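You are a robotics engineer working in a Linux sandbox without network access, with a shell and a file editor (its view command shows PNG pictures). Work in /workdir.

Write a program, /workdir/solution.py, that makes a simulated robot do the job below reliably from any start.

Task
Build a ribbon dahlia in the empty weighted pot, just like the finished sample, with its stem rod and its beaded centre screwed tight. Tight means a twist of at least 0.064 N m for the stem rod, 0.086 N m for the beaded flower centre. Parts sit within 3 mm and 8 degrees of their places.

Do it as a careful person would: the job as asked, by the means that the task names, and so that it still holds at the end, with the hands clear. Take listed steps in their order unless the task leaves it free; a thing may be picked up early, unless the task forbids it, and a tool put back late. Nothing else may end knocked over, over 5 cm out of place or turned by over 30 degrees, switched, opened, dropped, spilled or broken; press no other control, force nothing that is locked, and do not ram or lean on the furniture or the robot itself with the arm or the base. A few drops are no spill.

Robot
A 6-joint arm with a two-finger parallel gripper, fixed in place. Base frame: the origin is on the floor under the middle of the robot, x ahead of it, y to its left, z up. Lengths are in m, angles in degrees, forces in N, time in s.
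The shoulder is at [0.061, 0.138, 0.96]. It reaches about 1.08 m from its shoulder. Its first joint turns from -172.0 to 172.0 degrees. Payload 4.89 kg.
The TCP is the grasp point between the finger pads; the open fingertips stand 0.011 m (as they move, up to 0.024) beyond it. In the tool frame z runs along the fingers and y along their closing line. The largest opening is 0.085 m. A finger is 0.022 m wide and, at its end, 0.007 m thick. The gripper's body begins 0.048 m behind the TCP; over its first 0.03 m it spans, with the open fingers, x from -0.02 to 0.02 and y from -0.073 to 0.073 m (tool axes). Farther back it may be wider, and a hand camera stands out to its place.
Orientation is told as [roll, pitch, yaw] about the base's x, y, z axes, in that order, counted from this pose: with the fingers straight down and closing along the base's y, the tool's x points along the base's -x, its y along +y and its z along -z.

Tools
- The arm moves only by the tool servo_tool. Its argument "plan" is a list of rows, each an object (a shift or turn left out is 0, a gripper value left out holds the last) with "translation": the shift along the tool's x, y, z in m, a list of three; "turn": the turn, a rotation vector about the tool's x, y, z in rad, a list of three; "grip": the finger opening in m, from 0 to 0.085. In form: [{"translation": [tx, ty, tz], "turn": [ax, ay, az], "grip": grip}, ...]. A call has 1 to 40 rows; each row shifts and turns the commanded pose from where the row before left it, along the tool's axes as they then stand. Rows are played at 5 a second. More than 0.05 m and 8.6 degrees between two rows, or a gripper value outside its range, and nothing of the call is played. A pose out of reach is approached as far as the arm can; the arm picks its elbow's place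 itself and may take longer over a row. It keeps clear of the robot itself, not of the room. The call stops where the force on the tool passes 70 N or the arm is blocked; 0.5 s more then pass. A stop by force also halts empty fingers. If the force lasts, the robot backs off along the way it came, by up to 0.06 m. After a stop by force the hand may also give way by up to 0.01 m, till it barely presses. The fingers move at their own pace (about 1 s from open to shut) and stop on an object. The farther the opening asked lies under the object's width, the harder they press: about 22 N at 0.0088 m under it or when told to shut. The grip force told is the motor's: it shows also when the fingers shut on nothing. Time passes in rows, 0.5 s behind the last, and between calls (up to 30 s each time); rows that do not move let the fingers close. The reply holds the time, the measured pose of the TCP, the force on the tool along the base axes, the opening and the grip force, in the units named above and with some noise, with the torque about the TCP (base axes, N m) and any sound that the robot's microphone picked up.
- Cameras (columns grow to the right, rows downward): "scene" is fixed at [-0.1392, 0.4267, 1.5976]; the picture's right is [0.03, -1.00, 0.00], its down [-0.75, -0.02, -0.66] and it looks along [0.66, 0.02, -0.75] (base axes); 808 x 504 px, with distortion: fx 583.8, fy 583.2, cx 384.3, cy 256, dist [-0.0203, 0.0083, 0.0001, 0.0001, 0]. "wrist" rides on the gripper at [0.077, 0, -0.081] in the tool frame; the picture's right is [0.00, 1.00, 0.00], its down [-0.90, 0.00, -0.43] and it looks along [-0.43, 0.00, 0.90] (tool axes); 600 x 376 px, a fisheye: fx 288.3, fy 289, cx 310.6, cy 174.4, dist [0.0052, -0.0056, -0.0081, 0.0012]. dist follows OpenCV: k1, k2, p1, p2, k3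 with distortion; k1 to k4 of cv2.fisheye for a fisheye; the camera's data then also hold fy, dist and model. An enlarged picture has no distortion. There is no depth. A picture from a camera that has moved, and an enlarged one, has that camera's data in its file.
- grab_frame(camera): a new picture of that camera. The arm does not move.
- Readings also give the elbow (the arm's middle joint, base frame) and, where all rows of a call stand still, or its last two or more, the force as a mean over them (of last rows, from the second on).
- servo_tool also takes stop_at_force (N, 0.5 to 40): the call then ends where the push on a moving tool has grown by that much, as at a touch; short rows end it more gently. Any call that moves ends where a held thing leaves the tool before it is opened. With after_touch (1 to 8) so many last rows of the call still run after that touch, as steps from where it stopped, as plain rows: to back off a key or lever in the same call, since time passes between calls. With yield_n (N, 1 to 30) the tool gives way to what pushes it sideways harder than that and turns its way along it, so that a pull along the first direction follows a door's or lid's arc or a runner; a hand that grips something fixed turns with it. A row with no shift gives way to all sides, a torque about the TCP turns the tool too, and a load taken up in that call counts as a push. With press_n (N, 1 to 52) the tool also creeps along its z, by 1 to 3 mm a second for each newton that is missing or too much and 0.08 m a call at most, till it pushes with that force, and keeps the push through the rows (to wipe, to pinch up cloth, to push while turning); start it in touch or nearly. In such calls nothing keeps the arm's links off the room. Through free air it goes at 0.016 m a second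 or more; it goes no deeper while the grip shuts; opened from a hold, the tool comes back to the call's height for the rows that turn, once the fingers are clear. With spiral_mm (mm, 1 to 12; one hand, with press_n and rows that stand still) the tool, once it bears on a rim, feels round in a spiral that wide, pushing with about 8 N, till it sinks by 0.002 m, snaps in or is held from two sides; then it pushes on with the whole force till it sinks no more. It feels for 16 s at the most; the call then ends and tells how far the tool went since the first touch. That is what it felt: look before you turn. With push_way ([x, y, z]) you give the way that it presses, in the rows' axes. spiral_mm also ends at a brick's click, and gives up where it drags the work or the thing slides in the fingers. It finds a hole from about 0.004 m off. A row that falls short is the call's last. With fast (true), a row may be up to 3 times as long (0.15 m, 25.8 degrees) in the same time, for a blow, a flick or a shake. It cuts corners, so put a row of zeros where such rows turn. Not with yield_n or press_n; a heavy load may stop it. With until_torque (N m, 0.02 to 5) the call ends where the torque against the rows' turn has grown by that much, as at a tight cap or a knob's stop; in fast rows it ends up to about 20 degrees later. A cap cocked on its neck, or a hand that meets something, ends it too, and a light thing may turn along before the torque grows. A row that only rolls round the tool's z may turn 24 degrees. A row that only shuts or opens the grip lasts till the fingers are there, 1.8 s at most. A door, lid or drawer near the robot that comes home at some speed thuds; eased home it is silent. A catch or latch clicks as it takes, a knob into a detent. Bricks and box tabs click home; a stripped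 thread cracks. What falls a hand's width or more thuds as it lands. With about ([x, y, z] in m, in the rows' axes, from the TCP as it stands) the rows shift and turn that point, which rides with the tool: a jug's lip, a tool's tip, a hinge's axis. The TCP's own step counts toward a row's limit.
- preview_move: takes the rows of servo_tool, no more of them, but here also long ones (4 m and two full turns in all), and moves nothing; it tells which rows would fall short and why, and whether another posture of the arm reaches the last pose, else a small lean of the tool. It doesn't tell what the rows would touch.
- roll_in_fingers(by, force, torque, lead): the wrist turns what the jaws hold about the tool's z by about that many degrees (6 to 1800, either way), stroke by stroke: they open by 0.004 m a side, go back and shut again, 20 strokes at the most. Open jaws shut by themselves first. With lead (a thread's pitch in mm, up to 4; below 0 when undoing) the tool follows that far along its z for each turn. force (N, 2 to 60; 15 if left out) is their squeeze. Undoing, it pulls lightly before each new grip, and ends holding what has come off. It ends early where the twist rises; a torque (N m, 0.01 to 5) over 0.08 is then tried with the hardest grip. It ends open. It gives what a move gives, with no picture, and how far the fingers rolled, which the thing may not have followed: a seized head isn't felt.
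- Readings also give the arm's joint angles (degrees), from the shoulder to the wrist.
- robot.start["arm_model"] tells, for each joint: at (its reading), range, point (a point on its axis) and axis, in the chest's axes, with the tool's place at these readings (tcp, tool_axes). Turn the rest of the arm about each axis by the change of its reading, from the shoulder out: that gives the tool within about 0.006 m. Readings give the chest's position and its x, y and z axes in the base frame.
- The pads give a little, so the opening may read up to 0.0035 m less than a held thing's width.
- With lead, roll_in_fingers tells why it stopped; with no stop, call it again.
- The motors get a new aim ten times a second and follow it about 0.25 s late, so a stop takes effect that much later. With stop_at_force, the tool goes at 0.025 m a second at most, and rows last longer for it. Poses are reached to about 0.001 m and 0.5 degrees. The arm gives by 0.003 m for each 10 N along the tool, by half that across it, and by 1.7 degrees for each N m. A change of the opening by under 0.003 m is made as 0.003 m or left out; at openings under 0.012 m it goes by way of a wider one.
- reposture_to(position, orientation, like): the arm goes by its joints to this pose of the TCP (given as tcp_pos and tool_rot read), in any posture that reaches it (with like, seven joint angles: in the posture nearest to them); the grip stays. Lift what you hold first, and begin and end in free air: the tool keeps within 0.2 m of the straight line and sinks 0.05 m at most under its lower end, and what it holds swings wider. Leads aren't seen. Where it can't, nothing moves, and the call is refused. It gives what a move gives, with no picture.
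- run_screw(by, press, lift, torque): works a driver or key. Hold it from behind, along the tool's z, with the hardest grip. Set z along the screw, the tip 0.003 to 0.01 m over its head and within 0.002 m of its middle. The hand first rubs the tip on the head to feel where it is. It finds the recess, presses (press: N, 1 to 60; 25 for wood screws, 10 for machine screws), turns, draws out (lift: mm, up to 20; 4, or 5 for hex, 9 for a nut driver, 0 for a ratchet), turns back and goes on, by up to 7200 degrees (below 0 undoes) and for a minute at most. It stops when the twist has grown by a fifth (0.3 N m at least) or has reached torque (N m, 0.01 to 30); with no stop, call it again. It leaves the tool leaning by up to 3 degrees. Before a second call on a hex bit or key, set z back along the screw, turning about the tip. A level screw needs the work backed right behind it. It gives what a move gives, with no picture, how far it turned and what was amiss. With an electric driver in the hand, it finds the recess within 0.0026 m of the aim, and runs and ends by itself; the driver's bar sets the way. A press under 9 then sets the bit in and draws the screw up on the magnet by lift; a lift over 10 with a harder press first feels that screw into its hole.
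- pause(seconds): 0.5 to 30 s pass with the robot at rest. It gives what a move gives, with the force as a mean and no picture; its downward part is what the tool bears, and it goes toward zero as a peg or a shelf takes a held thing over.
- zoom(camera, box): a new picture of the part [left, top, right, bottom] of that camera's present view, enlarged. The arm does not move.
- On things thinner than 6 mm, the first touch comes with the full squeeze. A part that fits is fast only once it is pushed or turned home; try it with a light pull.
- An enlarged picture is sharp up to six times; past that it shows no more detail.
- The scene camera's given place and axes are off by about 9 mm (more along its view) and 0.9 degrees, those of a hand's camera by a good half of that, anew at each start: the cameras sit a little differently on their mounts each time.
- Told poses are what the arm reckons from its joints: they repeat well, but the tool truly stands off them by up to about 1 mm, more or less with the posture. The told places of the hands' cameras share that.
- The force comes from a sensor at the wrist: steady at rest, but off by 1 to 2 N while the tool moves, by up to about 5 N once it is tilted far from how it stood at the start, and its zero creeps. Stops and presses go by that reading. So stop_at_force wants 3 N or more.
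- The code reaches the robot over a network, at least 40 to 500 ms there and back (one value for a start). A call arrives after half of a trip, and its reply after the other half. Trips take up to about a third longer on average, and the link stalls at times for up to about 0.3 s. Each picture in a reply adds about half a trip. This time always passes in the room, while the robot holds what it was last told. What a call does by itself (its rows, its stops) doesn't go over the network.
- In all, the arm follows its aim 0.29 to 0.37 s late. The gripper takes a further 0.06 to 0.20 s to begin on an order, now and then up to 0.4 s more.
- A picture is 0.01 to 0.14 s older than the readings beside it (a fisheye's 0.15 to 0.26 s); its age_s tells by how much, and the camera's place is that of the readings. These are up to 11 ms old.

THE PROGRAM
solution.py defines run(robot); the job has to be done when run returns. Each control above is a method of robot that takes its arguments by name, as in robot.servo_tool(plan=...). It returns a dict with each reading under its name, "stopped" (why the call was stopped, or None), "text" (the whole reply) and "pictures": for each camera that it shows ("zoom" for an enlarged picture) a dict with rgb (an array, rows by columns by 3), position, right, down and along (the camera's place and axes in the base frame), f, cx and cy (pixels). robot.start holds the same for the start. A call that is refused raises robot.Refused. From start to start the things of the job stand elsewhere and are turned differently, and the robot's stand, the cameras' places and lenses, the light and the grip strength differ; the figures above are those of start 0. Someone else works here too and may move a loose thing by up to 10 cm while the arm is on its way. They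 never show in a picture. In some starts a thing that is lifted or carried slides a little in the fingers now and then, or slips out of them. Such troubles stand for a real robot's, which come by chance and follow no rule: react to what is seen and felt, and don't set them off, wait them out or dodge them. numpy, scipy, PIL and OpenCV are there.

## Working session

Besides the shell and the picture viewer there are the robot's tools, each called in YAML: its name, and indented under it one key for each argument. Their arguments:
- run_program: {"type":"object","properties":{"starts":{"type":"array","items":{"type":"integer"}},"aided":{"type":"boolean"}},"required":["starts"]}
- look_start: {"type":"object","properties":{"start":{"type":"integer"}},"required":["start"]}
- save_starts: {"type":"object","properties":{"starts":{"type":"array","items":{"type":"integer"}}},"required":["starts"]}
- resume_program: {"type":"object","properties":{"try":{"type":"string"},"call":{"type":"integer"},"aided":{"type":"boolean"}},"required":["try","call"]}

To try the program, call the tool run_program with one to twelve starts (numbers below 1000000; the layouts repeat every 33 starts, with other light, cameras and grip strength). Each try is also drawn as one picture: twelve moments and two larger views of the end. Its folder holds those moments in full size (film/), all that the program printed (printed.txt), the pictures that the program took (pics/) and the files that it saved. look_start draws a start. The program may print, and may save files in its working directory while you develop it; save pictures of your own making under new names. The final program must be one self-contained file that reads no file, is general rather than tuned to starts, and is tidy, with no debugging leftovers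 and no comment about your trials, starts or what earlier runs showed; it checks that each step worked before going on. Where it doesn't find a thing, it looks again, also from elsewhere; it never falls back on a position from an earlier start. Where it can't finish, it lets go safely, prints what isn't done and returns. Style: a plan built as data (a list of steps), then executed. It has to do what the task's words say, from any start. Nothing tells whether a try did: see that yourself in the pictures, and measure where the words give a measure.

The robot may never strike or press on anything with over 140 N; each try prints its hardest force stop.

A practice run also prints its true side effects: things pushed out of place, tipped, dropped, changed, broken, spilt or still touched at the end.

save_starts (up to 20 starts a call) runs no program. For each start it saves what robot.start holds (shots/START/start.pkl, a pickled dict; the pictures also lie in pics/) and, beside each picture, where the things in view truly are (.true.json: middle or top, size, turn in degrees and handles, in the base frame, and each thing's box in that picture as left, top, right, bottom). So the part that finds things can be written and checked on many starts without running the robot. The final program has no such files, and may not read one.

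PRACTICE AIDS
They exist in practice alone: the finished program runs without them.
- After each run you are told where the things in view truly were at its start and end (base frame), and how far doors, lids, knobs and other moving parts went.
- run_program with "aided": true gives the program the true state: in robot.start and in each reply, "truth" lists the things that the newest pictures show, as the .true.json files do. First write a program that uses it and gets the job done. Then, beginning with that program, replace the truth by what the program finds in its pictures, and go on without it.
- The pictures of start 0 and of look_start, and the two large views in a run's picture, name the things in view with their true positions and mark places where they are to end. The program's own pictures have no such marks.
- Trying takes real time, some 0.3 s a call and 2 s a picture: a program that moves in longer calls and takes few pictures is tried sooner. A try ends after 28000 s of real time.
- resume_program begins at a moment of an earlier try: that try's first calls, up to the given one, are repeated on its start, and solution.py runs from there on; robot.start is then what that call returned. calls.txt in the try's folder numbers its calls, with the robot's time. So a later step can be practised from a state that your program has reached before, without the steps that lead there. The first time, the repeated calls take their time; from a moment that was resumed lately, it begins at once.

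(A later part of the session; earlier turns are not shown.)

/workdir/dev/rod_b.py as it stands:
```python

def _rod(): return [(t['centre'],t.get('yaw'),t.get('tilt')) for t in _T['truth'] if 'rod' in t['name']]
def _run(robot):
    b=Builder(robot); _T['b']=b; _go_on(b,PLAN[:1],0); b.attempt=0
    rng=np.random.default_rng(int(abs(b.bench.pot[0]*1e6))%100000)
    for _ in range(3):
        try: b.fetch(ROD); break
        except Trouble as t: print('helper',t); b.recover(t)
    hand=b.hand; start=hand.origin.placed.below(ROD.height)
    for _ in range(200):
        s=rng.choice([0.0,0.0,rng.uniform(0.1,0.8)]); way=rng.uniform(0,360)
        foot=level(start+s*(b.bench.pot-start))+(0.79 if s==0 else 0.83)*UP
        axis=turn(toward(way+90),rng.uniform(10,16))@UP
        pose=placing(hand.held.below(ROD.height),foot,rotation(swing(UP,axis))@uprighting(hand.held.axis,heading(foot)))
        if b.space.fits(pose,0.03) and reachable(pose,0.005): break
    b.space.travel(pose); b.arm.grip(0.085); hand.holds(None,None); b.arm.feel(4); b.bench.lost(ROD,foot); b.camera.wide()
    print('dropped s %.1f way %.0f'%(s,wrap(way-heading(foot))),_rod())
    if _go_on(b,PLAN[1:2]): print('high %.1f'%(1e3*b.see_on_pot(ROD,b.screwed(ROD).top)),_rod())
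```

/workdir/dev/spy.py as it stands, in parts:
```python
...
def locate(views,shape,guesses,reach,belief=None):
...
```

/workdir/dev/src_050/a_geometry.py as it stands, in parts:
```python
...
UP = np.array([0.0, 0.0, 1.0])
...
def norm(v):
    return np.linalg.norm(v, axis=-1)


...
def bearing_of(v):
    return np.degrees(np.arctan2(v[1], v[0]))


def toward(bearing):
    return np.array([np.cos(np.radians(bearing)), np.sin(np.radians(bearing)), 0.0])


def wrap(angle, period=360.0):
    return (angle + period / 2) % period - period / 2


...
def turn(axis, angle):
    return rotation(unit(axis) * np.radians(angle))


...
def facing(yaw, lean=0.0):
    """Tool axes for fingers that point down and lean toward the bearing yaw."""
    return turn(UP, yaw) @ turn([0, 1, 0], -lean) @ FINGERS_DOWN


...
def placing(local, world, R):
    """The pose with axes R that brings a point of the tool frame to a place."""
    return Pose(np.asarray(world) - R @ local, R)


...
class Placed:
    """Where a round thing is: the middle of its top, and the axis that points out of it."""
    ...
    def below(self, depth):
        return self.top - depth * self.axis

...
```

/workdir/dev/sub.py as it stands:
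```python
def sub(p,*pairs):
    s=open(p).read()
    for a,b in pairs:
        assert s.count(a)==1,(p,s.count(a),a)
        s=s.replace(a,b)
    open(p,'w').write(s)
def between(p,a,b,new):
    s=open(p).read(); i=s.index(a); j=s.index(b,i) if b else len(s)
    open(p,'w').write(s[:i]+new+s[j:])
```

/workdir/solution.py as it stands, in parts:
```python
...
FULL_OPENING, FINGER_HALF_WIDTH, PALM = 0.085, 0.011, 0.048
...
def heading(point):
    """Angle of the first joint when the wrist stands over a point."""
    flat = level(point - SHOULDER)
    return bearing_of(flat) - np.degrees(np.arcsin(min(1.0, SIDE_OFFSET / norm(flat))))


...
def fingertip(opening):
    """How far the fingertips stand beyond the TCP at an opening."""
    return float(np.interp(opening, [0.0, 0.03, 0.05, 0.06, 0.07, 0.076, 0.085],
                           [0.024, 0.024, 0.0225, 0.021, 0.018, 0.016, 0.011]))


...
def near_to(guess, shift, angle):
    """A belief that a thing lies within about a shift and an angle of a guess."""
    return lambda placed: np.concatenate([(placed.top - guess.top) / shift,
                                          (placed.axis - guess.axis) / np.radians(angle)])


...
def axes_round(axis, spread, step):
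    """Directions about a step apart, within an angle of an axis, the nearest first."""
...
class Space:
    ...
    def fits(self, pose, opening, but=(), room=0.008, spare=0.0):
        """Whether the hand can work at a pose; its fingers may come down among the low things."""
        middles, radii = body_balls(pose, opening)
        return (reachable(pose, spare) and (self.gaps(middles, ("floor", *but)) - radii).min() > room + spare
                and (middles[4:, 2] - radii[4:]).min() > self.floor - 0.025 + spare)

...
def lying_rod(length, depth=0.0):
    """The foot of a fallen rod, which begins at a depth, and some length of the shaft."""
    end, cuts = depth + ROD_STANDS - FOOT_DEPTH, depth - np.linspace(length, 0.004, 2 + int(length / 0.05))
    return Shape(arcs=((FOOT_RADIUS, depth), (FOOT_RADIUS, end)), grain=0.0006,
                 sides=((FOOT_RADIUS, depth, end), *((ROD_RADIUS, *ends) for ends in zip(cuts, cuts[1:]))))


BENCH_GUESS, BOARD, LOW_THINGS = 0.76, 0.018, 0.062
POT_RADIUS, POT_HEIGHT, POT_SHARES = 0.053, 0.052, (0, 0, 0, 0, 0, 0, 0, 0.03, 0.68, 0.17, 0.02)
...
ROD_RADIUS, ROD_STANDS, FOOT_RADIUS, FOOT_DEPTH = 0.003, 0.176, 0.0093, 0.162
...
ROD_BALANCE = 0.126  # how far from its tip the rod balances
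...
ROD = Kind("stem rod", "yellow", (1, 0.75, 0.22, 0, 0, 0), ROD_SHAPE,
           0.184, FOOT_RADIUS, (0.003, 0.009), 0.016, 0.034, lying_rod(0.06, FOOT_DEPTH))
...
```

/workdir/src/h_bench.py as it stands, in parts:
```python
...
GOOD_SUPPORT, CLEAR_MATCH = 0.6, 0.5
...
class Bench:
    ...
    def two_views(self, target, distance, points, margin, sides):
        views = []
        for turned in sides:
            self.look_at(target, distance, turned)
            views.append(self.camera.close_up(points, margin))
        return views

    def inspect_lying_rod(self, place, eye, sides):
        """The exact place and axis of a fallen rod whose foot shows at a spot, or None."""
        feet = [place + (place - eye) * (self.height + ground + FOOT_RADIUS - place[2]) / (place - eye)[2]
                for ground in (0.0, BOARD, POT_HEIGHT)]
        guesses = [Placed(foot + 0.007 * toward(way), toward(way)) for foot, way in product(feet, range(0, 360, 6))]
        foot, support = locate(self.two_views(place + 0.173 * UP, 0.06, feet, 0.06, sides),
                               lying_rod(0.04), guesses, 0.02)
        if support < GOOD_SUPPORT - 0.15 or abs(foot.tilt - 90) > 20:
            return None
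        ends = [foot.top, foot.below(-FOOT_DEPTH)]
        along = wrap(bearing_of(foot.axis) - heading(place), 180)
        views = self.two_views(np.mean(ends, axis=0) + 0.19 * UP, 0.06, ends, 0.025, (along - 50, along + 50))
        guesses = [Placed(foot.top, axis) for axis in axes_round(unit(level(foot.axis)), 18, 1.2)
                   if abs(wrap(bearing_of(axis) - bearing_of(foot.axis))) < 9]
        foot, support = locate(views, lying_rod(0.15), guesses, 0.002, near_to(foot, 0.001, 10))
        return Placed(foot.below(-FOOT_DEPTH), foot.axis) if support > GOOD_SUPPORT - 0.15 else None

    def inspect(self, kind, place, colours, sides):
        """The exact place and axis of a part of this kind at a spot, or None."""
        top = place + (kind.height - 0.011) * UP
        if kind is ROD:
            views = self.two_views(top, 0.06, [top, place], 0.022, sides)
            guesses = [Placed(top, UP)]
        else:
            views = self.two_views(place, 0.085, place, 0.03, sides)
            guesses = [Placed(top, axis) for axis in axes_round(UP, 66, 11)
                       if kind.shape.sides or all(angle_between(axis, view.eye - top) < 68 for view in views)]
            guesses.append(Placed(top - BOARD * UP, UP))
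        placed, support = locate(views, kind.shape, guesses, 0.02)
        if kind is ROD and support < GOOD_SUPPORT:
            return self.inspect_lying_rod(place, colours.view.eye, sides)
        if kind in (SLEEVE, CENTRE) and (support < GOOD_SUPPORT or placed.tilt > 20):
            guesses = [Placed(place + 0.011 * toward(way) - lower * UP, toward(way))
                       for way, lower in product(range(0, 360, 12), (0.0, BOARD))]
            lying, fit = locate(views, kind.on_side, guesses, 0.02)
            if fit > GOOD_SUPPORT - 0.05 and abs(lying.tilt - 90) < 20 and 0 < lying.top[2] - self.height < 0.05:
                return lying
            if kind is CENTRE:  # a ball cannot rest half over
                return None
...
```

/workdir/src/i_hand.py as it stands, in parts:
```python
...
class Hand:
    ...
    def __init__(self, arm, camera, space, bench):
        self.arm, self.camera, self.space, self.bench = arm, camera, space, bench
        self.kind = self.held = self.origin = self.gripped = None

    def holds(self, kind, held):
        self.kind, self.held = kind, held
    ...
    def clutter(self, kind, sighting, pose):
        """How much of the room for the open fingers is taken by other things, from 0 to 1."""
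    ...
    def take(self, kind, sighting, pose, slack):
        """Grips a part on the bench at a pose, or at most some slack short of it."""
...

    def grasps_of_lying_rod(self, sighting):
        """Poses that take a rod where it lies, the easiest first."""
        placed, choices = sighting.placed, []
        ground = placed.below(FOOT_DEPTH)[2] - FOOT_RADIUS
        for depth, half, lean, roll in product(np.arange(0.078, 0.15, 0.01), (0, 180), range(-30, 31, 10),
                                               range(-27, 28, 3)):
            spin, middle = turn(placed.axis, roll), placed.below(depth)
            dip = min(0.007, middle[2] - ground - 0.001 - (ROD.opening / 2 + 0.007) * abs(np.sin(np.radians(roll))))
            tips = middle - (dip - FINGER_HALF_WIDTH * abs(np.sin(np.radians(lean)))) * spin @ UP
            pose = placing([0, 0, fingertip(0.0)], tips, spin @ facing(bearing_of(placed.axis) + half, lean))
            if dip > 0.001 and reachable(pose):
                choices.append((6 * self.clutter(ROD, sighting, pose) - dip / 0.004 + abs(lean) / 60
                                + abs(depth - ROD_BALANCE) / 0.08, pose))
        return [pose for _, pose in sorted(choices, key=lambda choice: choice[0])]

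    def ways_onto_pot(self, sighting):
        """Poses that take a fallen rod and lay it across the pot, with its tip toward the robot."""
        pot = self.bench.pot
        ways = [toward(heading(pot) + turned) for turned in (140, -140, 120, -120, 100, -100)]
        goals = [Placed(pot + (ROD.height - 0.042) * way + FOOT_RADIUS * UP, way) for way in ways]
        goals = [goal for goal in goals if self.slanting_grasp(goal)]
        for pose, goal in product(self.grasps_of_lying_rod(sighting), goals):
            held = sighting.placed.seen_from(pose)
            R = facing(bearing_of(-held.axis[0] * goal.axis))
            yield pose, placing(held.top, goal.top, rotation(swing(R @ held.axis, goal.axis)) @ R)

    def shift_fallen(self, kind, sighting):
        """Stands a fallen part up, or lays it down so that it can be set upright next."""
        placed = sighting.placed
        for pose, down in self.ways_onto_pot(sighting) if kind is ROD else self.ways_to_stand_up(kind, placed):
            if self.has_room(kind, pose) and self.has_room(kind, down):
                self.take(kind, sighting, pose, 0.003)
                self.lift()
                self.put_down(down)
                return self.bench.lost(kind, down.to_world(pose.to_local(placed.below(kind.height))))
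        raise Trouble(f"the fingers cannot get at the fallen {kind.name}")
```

View /workdir/runs/052_start18/film.png

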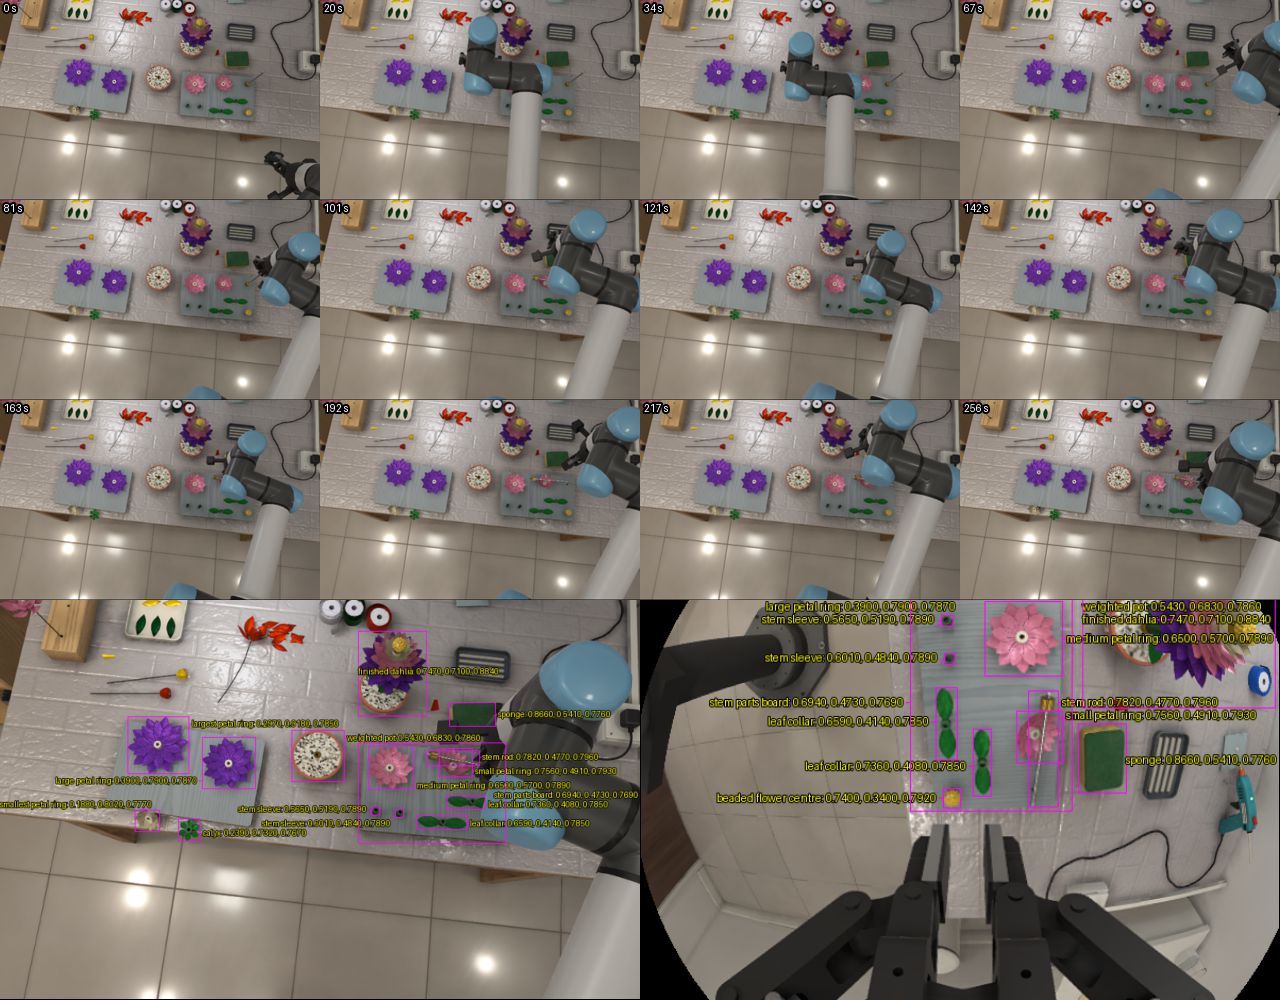

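```bash
cd /workdir && wc -l runs/052_start18/log.txt && cut -c1-200 runs/052_start18/log.txt | sed -n 12,45p; cat dev/t_lie2.py; cat dev/sub.py
```

```text
34 runs/052_start18/log.txt
    18 take        c70 su 0.74 top [843.2, 415.6, 783.5] tilt 98.8 off [0.4, 0.6, -0.4] | stem rod d[-64.2, 64.4] z[0.77, 0.822] tilt 99
    [71] touch [0.7405, 0.5205, 0.8311]
stand the stem rod in the pot the fingers closed to 0 mm, which is not the stem rod
== stand the stem rod in the pot (call 76, t 130) pot:-62.0
    19 inspect     c82 su 0.00 top [733.8, 534.3, 961.7] tilt 0.0 off [0.0, 0.0, 0.0] | small petal  d[19.2, -41.3] z[0.761, 0.826] tilt 27
    21 inspect_lying_rod c86 su 0.76 top [734.2, 530.4, 809.1] tilt 99.1 off [-12.4, -4.9, 40.1] | small petal  d[18.8, -37.4] z[0.761, 0.826] tilt 27
    23 inspect_lying_rod c90 su 0.73 top [734.5, 529.8, 809.4] tilt 99.3 off [0.2, -0.6, 0.3] | small petal  d[18.5, -36.8] z[0.761, 0.826] tilt 27
    25 take        c94 su 0.74 top [839.3, 409.8, 783.1] tilt 98.2 off [0.2, 0.9, -0.1] | stem rod d[-60.3, 68.2] z[0.77, 0.821] tilt 99
stand the stem rod in the pot the fingers closed to 0 mm, which is not the stem rod
== stand the stem rod in the pot (call 99, t 172) pot:-62.0
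    26 inspect     c105 su 0.00 top [727.5, 535.4, 961.7] tilt 0.0 off [0.0, 0.0, 0.0] | small petal  d[24.5, -40.4] z[0.76, 0.827] tilt 27
    28 inspect_lying_rod c109 su 0.75 top [730.0, 533.5, 794.1] tilt 81.0 off [-9.8, -0.7, 25.1] | small petal  d[22.0, -38.5] z[0.76, 0.827] tilt 27
    30 inspect_lying_rod c113 su 0.79 top [730.0, 532.5, 796.7] tilt 80.3 off [0.0, -1.0, 2.6] | small petal  d[22.0, -37.5] z[0.76, 0.827] tilt 27
    32 take        c118 su 0.81 top [840.3, 418.3, 823.6] tilt 79.7 off [-0.4, 1.0, -0.3] | stem rod d[-63.3, 64.7] z[0.779, 0.831] tilt 80
stand the stem rod in the pot the fingers closed to 0 mm, which is not the stem rod
== stand the stem rod in the pot (call 123, t 213) pot:-62.0
    33 inspect     c129 su 0.08 top [737.1, 514.5, 983.7] tilt 0.8 off [-3.1, -10.8, 22.0] | small petal  d[17.9, -22.5] z[0.761, 0.826] tilt 27
    35 inspect_lying_rod c133 su 0.73 top [734.9, 528.4, 809.1] tilt 101.4 off [-18.2, 6.6, 40.1] | small petal  d[20.1, -36.4] z[0.761, 0.826] tilt 27
    37 inspect_lying_rod c137 su 0.72 top [735.8, 527.6, 811.1] tilt 99.1 off [0.9, -0.8, 2.0] | small petal  d[19.2, -35.6] z[0.761, 0.826] tilt 27
    39 take        c141 su 0.74 top [845.4, 411.1, 785.1] tilt 97.9 off [0.3, 0.4, -0.5] | stem rod d[-63.4, 65.9] z[0.77, 0.822] tilt 99
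    [142] touch [0.7446, 0.5177, 0.8317]
stand the stem rod in the pot the fingers closed to 0 mm, which is not the stem rod
GAVE UP
exec(open('t_lie.py').read().split("if __name__")[0])
b=builder((0.594,0.595),(0.838,0.632),[ROD]); kind=SLEEVE
for slant in (35,30,25,20,15):
    pl=Placed(np.array([0.65,0.46,0.7845]),toward(30)); held=pl.seen_from(kind.on_side.grasp(pl,slant))
    out=heading(b.bench.pot); wd=b.way_down(kind,held)
    print(slant,round(wd,3),[''.join(why(b,b.hand.pose_for(b.tip-d*UP,out+t,kind,held),kind.opening) for t in range(-90,91,30)) for d in (wd,wd-0.02,wd-0.04,wd-0.06)])
def sub(p,*pairs):
    s=open(p).read()
    for a,b in pairs:
        assert s.count(a)==1,(p,s.count(a),a)
        s=s.replace(a,b)
    open(p,'w').write(s)
def between(p,a,b,new):
    s=open(p).read(); i=s.index(a); j=s.index(b,i) if b else len(s)
    open(p,'w').write(s[:i]+new+s[j:])
```

```bash
cd /workdir && cat src/d_outline.py | sed -n 1,208p; cut -c1-200 runs/052_start5/log.txt | sed -n 12,30p
```

```text
# --------------------------------------------------------------------------- outlines

@dataclass(frozen=True)
class Shape:
    """The edges that a round thing shows. Depths count down from its top."""
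    rims: tuple = ()        # whole circles: radius, depth
    arcs: tuple = ()        # circles that show only toward the eye: radius, depth
    sides: tuple = ()       # cylinders: radius, depth from, depth to
    balls: tuple = ()       # radius, depth
    shown: float = 180.0    # how far round the rims show, to either side of the eye
    grain: float = 0.0004   # the finest detail that is matched


def outline(shape, placed, eye):
    """Points on the visible edges, as offsets from the top, and the edges' directions."""
    axis, sight = placed.axis, eye - placed.top
    aside = sight - (sight @ axis) * axis
    near = unit(aside + 1e-9 * across(axis)[0])
    left = np.cross(axis, near)
    offsets, directions = [], []

    def circle(middle, radius, first, second, half_turn):
        count = int(np.clip(radius * half_turn / shape.grain * 0.8, 8, 60))
        angle = half_turn * (2 * (np.arange(count)[:, None] + 0.5) / count - 1)
        offsets.append(middle + radius * (np.cos(angle) * first + np.sin(angle) * second))
        directions.append(np.cos(angle) * second - np.sin(angle) * first)

    for radius, depth in shape.rims:
        circle(-depth * axis, radius, near, left, np.radians(shape.shown))
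    for radius, depth in shape.arcs:
        circle(-depth * axis, radius, near, left, np.radians(65))
    for radius, start, end in shape.sides:
        seen = (end - start) * norm(aside) / norm(sight)
        count = int(min(30, 0.4 * seen / shape.grain))
        lead = min(0.9, radius / max(norm(aside), 1e-9))
        for side in (-1, 1):
            edge = radius * (lead * near + side * np.sqrt(1 - lead ** 2) * left)
            offsets.append(edge - np.linspace(start, end, count)[:, None] * axis)
            directions.append(np.tile(axis, (count, 1)))
    for radius, depth in shape.balls:
        line_of_sight = unit(sight + depth * axis)
        circle(-depth * axis, radius, np.cross(line_of_sight, left), left, np.radians(140))
    return np.vstack(offsets), np.vstack(directions)


def drawn(shape, placed, view):
    """The outline in a picture: offsets from the top, pixels and the edges' normals."""
    offsets, directions = outline(shape, placed, view.eye)
    pixels = view.pixels(placed.top + offsets)
    along = unit(view.pixels(placed.top + offsets + 1e-5 * directions) - pixels)
    return offsets, pixels, along[:, ::-1] * [1, -1]


def doubled(normals):
    """Directions with their angle doubled, so that opposite ones are alike."""
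    x, y = normals[..., 0], normals[..., 1]
    return np.stack([x * x - y * y, 2 * x * y], axis=-1)


class EdgeMap:
    """The edges of an enlarged picture, at the grain of a shape that stands at a point."""

    def __init__(self, view, shape, point):
        self.view, self.shape = view, shape
        self.grain = max(1.0, shape.grain * view.scale(point))
        tones = np.sqrt(view.rgb.astype(np.float32) / 255)
        self.smooth = cv2.GaussianBlur(tones, (0, 0), max(0.8, 0.35 * self.grain))
        small = cv2.resize(self.smooth, None, fx=1 / self.grain, fy=1 / self.grain,
                           interpolation=cv2.INTER_AREA)
        slope = np.stack([cv2.Sobel(small, cv2.CV_32F, *order) / 8 for order in ((1, 0), (0, 1))], -1)
        power = (slope ** 2).sum(axis=(2, 3))
        faint = 3 * np.quantile(power, 0.3) + 4e-5
        self.field = (doubled(slope).sum(axis=2) / (power + faint)[..., None]).astype(np.float32)

    def shrunk(self, pixels):
        return (pixels + 0.5) / self.grain - 0.5

    def support(self, placed):
        """How well the picture's edges run along the outline, from 0 to 1."""
        _, pixels, normals = drawn(self.shape, placed, self.view)
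        found = sample(self.field, self.shrunk(pixels)[None])[0]
        return float(np.mean((found * doubled(normals)).sum(axis=1) * self.view.inside(pixels)))

    def matches(self, guess, reach):
        """The best few shifts of a guess across the picture, as support and ray to the top."""
        _, pixels, normals = drawn(self.shape, guess, self.view)
        top = self.view.pixels(guess.top)
        spots = np.rint((pixels - top) / self.grain).astype(int)
        low = spots.min(axis=0)
        stencil = np.zeros((*(spots.max(axis=0) - low + 1)[::-1], 2), np.float32)
        np.add.at(stencil, tuple((spots - low).T[::-1]), doubled(normals) / len(spots))
        span = int(np.ceil(reach * self.view.scale(guess.top) / self.grain))
        middle = np.rint(self.shrunk(top))
        corner = middle + low - span
        window = cv2.warpAffine(self.field, np.array([[1, 0, -corner[0]], [0, 1, -corner[1]]]),
                                (stencil.shape[1] + 2 * span, stencil.shape[0] + 2 * span))
        scores = cv2.matchTemplate(window, stencil, cv2.TM_CCORR)
        found = []
        for _ in range(3):
            _, score, _, spot = cv2.minMaxLoc(scores)
            cv2.circle(scores, spot, 5, -1.0, -1)
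            found.append((score, self.view.ray((middle + spot - span + 0.5) * self.grain - 0.5)))
        return found

    def edges_near(self, placed, reach):
        """For outline points: their offsets, the nearest edge pixels, normals and weights."""
        offsets, pixels, normals = drawn(self.shape, placed, self.view)
        steps = np.linspace(-reach, reach, 25) * self.grain
        spots = pixels[:, None] + steps[:, None] * normals[:, None]
        half = 0.25 * self.grain * normals[:, None]
        strength = norm(sample(self.smooth, spots + half) - sample(self.smooth, spots - half))
        peaks = (strength[:, 1:-1] >= strength[:, :-2]) & (strength[:, 1:-1] > strength[:, 2:])
        nearness = np.exp(-1.5 * (steps[1:-1] / steps[-1]) ** 2)
        best = np.argmax(np.sqrt(strength[:, 1:-1]) * peaks * nearness, axis=1)
        rows = np.arange(len(pixels))
        before, at, after = (strength[rows, best + k] for k in range(3))
        fine = 0.5 * (after - before) / np.maximum(2 * at - before - after, 1e-6)
        shift = steps[best + 1] + np.clip(fine, -0.5, 0.5) * (steps[1] - steps[0])
        edges = pixels + shift[:, None] * normals
        weights = peaks[rows, best] * self.view.inside(edges) * at / (at + 0.01)
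        return offsets, edges, normals, weights


def meeting_point(eyes, rays):
    """The point nearest to some rays, and by how much the farthest one misses it."""
    planes = [np.eye(3) - np.outer(ray, ray) for ray in rays]
    point = np.linalg.solve(sum(planes), sum(plane @ eye for plane, eye in zip(planes, eyes)))
    return point, max(norm(plane @ (point - eye)) for plane, eye in zip(planes, eyes))


def fitted(maps, placed, belief):
    """Draws an outline onto the edges of the pictures. belief gives misfits to what is known."""
    for reach in (2.5, 1.8, 1.2, 1.0):
        found = [edge_map.edges_near(placed, reach) for edge_map in maps]
        sideways = np.array(across(placed.axis))

        def moved(x):
            spin = rotation(x[3:] @ sideways)
            return Placed(placed.top + x[:3], spin @ placed.axis), spin

        def misfits(x):
            trial, spin = moved(x)
            parts = [belief(trial)]
            for edge_map, (offsets, edges, normals, weights) in zip(maps, found):
                gap = ((edge_map.view.pixels(trial.top + offsets @ spin.T) - edges) * normals).sum(axis=1)
                gap = gap / (0.2 * reach * edge_map.grain)
                parts.append(weights * np.sign(gap) * np.sqrt(np.log1p(gap ** 2)))
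            return np.concatenate(parts)

        placed = moved(least_squares(misfits, np.zeros(5), x_scale=[1e-3] * 3 + [0.05] * 2,
                                     max_nfev=12).x)[0]
    return placed


def near_to(guess, shift, angle):
    """A belief that a thing lies within about a shift and an angle of a guess."""
    return lambda placed: np.concatenate([(placed.top - guess.top) / shift,
                                          (placed.axis - guess.axis) / np.radians(angle)])


def locate(views, shape, guesses, reach, belief=None):
    """Finds a shape within reach of one of some guesses; returns its place and its support."""
    maps = [EdgeMap(view, shape, guesses[0].top) for view in views]
    eyes = [view.eye for view in views]
    trials = []
    for guess in guesses:
        for found in product(*(edge_map.matches(guess, reach) for edge_map in maps)):
            scores, rays = zip(*found)
            if len(views) == 1:
                top, miss = eyes[0] + rays[0] * norm(guess.top - eyes[0]), 0.0
            else:
                top, miss = meeting_point(eyes, rays)
            if miss < 0.002 and norm(top - guess.top) < 2 * reach + 0.01:
                trials.append((np.mean(scores), Placed(top, guess.axis)))
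    results, tried = [(-1.0, guesses[0], 0.0)], []
    for _, trial in sorted(trials, key=lambda entry: -entry[0]):
        if len(tried) < 4 and all(norm(trial.top - other.top) > 0.002
                                  or angle_between(trial.axis, other.axis) > 15 for other in tried):
            tried.append(trial)
            placed = fitted(maps, trial, belief or near_to(trial, 0.01, 15))
            support = float(np.mean([edge_map.support(placed) for edge_map in maps]))
            results.append((support - (0.02 * norm(belief(placed)) if belief else 0.0), placed, support))
    return max(results, key=lambda entry: entry[0])[1:]


def axes_round(axis, spread, step):
    """Directions about a step apart, within an angle of an axis, the nearest first."""
    first = across(axis)[0]
    axes = [axis]
    for tilt in np.arange(step, spread + 1e-6, step):
        count = int(np.ceil(360 * np.sin(np.radians(tilt)) / step))
        axes += [turn(axis, 360 * k / count) @ turn(first, tilt) @ axis for k in range(count)]
    return axes


def measured_mount(sightings, start):
    """The camera's mount and a point's place, from pictures and the point's pixel in each."""
    def misfits(x):
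        gaps = [(x[:3] - start) / 0.03, x[3:6] / 0.02, x[6:] / 0.03]
        for view, pixel in sightings:
            corrected = View(view.picture, view.tool, x[3:])
            gaps.append((corrected.pixels(x[:3]) - pixel) / (0.0003 * corrected.scale(x[:3])))
        return np.concatenate(gaps)

    fit = least_squares(misfits, np.concatenate([start, np.zeros(6)]), x_scale=0.001, loss="soft_l1")
    return fit.x[3:], fit.x[:3], 0.0003 * float(np.sqrt(np.mean(fit.fun[9:] ** 2)))

    18 inspect_lying_rod c74 su 0.33 top [667.0, 663.7, 844.9] tilt 91.4 off [-5.5, -5.2, 75.7] | weighted pot d[-5.0, -0.7] z[0.76, 0.812] tilt 0
    20 inspect     c80 su 0.13 top [828.9, 296.0, 1000.8] tilt 0.3 off [-10.5, -2.4, 39.0] | beaded flowe d[12.1, -4.0] z[0.778, 0.806] tilt 0
    22 inspect_lying_rod c84 su 0.36 top [858.2, 295.1, 778.8] tilt 86.0 off [10.7, 5.2, 9.7] | beaded flowe d[-17.2, -3.1] z[0.778, 0.806] tilt 0
    24 inspect     c90 su 0.15 top [831.3, 289.9, 996.6] tilt 0.3 off [-12.6, 6.4, 34.8] | beaded flowe d[9.7, 2.1] z[0.778, 0.806] tilt 0
    26 inspect_lying_rod c94 su 0.40 top [854.8, 257.4, 759.4] tilt 78.0 off [2.4, -16.5, -9.7] | beaded flowe d[-13.8, 34.6] z[0.778, 0.806] tilt 0
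    28 inspect     c104 su 0.12 top [880.3, 497.5, 990.8] tilt 0.3 off [-38.1, -7.0, 29.0] | small petal  d[-38.3, -49.5] z[0.778, 0.802] tilt 0
    30 inspect_lying_rod c108 su 0.40 top [919.7, 501.4, 794.1] tilt 87.9 off [-11.4, -4.6, 25.0] | sponge d[52.3, 4.6] zNone tilt None
    32 inspect     c118 su 0.00 top [933.7, 541.3, 961.8] tilt 0.0 off [0.0, 0.0, 0.0] | ribbon offcu d[2.3, 44.7] zNone tilt None
    34 inspect_lying_rod c122 su 0.39 top [944.4, 546.4, 768.7] tilt 89.1 off [-5.9, 3.5, -0.4] | ribbon offcu d[-8.4, 39.6] zNone tilt None
    36 inspect     c144 su 0.09 top [702.2, 601.8, 988.9] tilt 0.1 off [-19.1, 3.1, 27.0] | stem rod d[-15.2, 29.2] z[0.753, 0.906] tilt 42
    38 inspect_lying_rod c148 su 0.42 top [725.6, 600.8, 771.1] tilt 84.4 off [-8.6, 2.8, 2.0] | stem rod d[-38.6, 30.2] z[0.753, 0.906] tilt 42
    40 inspect     c155 su -0.04 top [655.1, 692.3, 956.9] tilt 0.1 off [-7.7, 24.6, -4.9] | weighted pot d[6.9, -29.3] z[0.76, 0.812] tilt 0
    42 inspect_lying_rod c159 su 0.34 top [663.8, 661.2, 855.1] tilt 91.1 off [-8.2, -10.3, 86.0] | weighted pot d[-1.8, 1.8] z[0.76, 0.812] tilt 0
    44 inspect     c165 su 0.15 top [829.0, 295.5, 993.1] tilt 0.2 off [-6.9, -0.5, 31.2] | beaded flowe d[12.0, -3.5] z[0.778, 0.806] tilt 0
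    46 inspect_lying_rod c169 su 0.32 top [856.8, 294.5, 780.0] tilt 92.2 off [10.3, 1.7, 10.9] | beaded flowe d[-15.8, -2.5] z[0.778, 0.806] tilt 0
    48 inspect     c176 su 0.18 top [834.8, 290.3, 999.0] tilt 0.5 off [-14.6, 1.8, 37.2] | beaded flowe d[6.2, 1.7] z[0.778, 0.806] tilt 0
    50 inspect_lying_rod c180 su 0.38 top [854.7, 257.0, 754.1] tilt 84.1 off [-6.1, -27.9, -15.0] | beaded flowe d[-13.7, 35.0] z[0.778, 0.806] tilt 0
    52 inspect     c187 su 0.11 top [883.5, 499.7, 986.7] tilt 0.3 off [-34.3, -6.0, 24.8] | small petal  d[-41.5, -51.7] z[0.778, 0.802] tilt 0
    54 inspect_lying_rod c191 su 0.35 top [921.0, 500.4, 794.6] tilt 89.2 off [-9.6, -7.1, 25.5] | sponge d[51.0, 5.6] zNone tilt None
```

View /workdir/runs/052_start8/film.png

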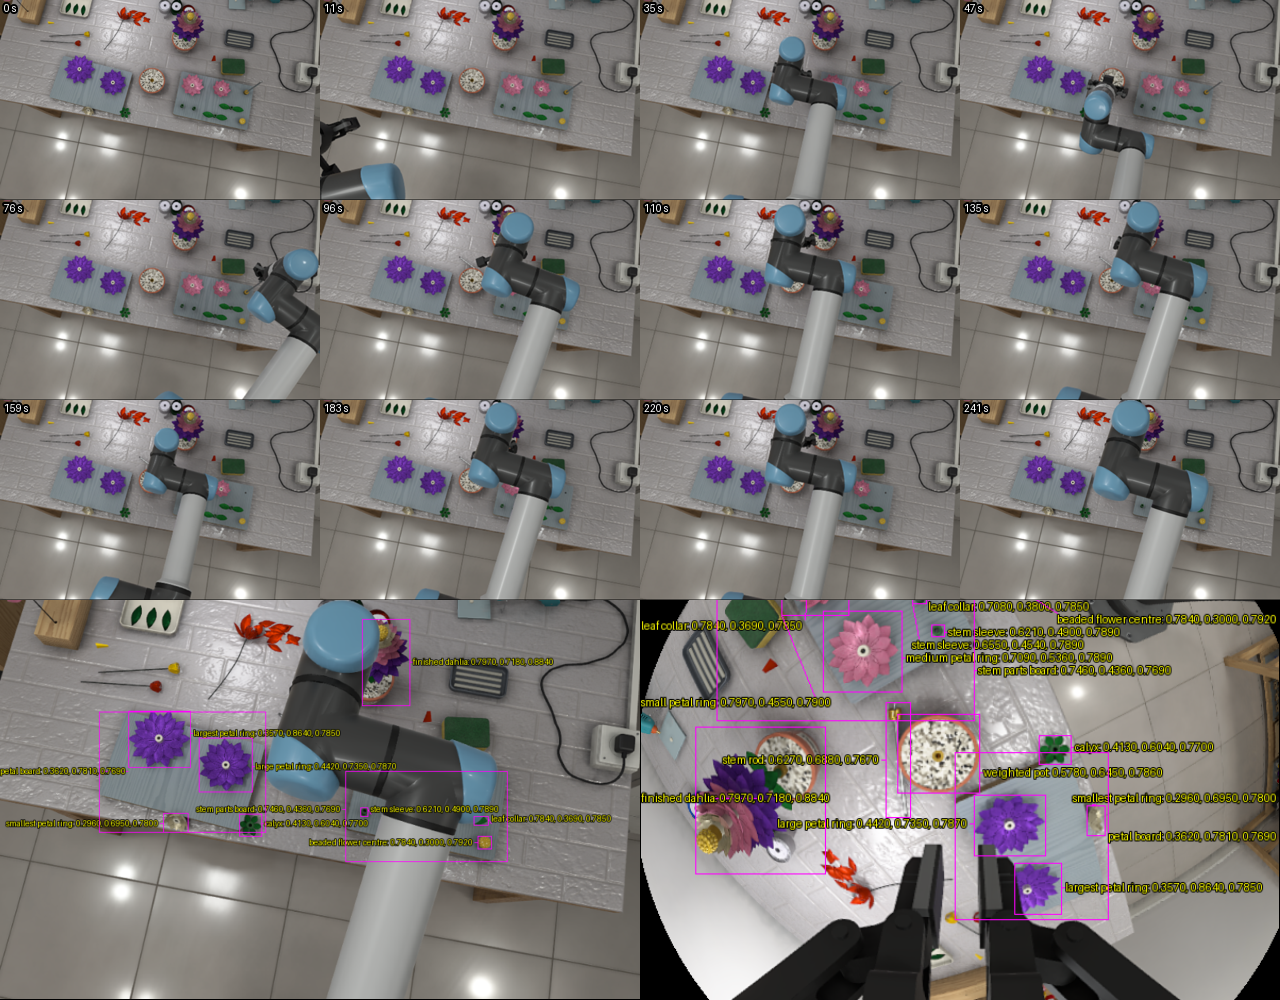

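```bash
cd /workdir && cp -r src dev/src_052 && python - <<'EOF'
import sys; sys.path.insert(0,'dev')
from sub import sub, between
between('src/h_bench.py','    def inspect_lying_rod','    def inspect(self','''    def inspect_fallen_rod(self, place, eye, sides):
        """The exact place and axis of a lying or leaning rod whose foot shows at a spot, or None."""
        feet = [place + (place - eye) * (self.height + ground + FOOT_RADIUS - place[2]) / (place - eye)[2]
                for ground in (0.0, BOARD, POT_HEIGHT)]
        axes = [turn(toward(way + 90), tilt) @ UP for way, tilt in product(range(0, 360, 6), (90, 70, 52, 36, 22))]
        foot, support = locate(self.two_views(place + 0.173 * UP, 0.06, feet, 0.06, sides), lying_rod(0.04),
                               [Placed(foot + 0.007 * axis, axis) for foot, axis in product(feet, axes)], 0.02)
        if support < GOOD_SUPPORT - 0.15 or foot.tilt > 110:
            return None
        ends = [foot.top, foot.below(-FOOT_DEPTH)]
        along = wrap(bearing_of(foot.axis) - heading(place), 180)
        views = self.two_views(np.mean(ends, axis=0) + 0.19 * UP, 0.06, ends, 0.025, (along - 50, along + 50))
        guesses = [Placed(foot.top, axis) for axis in axes_round(foot.axis, 18, 1.2)
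                   if abs(axis @ toward(bearing_of(foot.axis) + 90)) < 0.15]
        foot, support = locate(views, lying_rod(0.15), guesses, 0.002, near_to(foot, 0.001, 10))
        return Placed(foot.below(-FOOT_DEPTH), foot.axis) if support > GOOD_SUPPORT - 0.15 else None

''')
sub('src/h_bench.py',('self.inspect_lying_rod(place','self.inspect_fallen_rod(place'))
between('src/i_hand.py','    def grasps_of_lying_rod','    def ways_onto_pot','''    def grasps_of_lying_rod(self, sighting):
        """Poses that take a rod where it lies: the easiest first, and those that were tried before last."""
        placed, choices = sighting.placed, []
        ground = min(placed.below(FOOT_DEPTH)[2] - FOOT_RADIUS, placed.top[2] - ROD_RADIUS)
        for depth, half, lean, roll in product(np.arange(0.03, 0.151, 0.01), (0, 180), range(-30, 31, 10),
                                               range(-27, 28, 3)):
            spin, middle = turn(placed.axis, roll), placed.below(depth)
            dip = min(0.007, middle[2] - ground - 0.001 - (ROD.opening / 2 + 0.007) * abs(np.sin(np.radians(roll))))
            tips = middle - (dip - FINGER_HALF_WIDTH * abs(np.sin(np.radians(lean)))) * spin @ UP
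            pose = placing([0, 0, fingertip(0.0)], tips, spin @ facing(bearing_of(placed.axis) + half, lean))
            if dip > 0.001 and (tips[2] > self.bench.pot[2] or self.space.fits(pose, ROD.opening, ("rod",), 0.001)):
                tried = sum(norm(pose.p - earlier) < 0.015 for earlier in self.tried)
                choices.append((6 * self.clutter(ROD, sighting, pose) - dip / 0.004 + abs(lean) / 60
                                + ((depth - ROD_BALANCE) / 0.05) ** 2 + 2 * tried, pose))
        return [pose for _, pose in sorted(choices, key=lambda choice: choice[0])]

''')
sub('src/i_hand.py',('''        self.kind = self.held = self.origin = self.gripped = None
''','''        self.kind = self.held = self.origin = self.gripped = None
        self.tried = []  # where the fingers went for fallen parts
'''),('''                self.take(kind, sighting, pose, 0.003)
''','''                self.tried.append(pose.p)
                self.take(kind, sighting, pose, 0.003)
'''))
EOF
grep -n "def facing" -A12 src/a_geometry.py; grep -n "def placing" -A6 src/a_geometry.py;  grep -n "inspect_lying_rod" -r dev/spy.py src; ./build.sh spy && cat dev/res.py dev/rod_b.py >> solution.py
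```

```text
80:def facing(yaw, lean=0.0):
81-    """Tool axes for fingers that point down and lean toward the bearing yaw."""
82-    return turn(UP, yaw) @ turn([0, 1, 0], -lean) @ FINGERS_DOWN
83-
84-
85-@dataclass(frozen=True, eq=False)
86-class Pose:
87-    """Place and axes of the tool."""
88-    p: np.ndarray
89-    R: np.ndarray
90-
91-    def to_world(self, local):
92-        return self.p + np.asarray(local) @ self.R.T
115:def placing(local, world, R):
116-    """The pose with axes R that brings a point of the tool frame to a place."""
117-    return Pose(np.asarray(world) - R @ local, R)
118-
119-
120-def arc(pose, point, angle):
121-    """Poses along a turn about the upright line through a point."""
1986 solution.py
```

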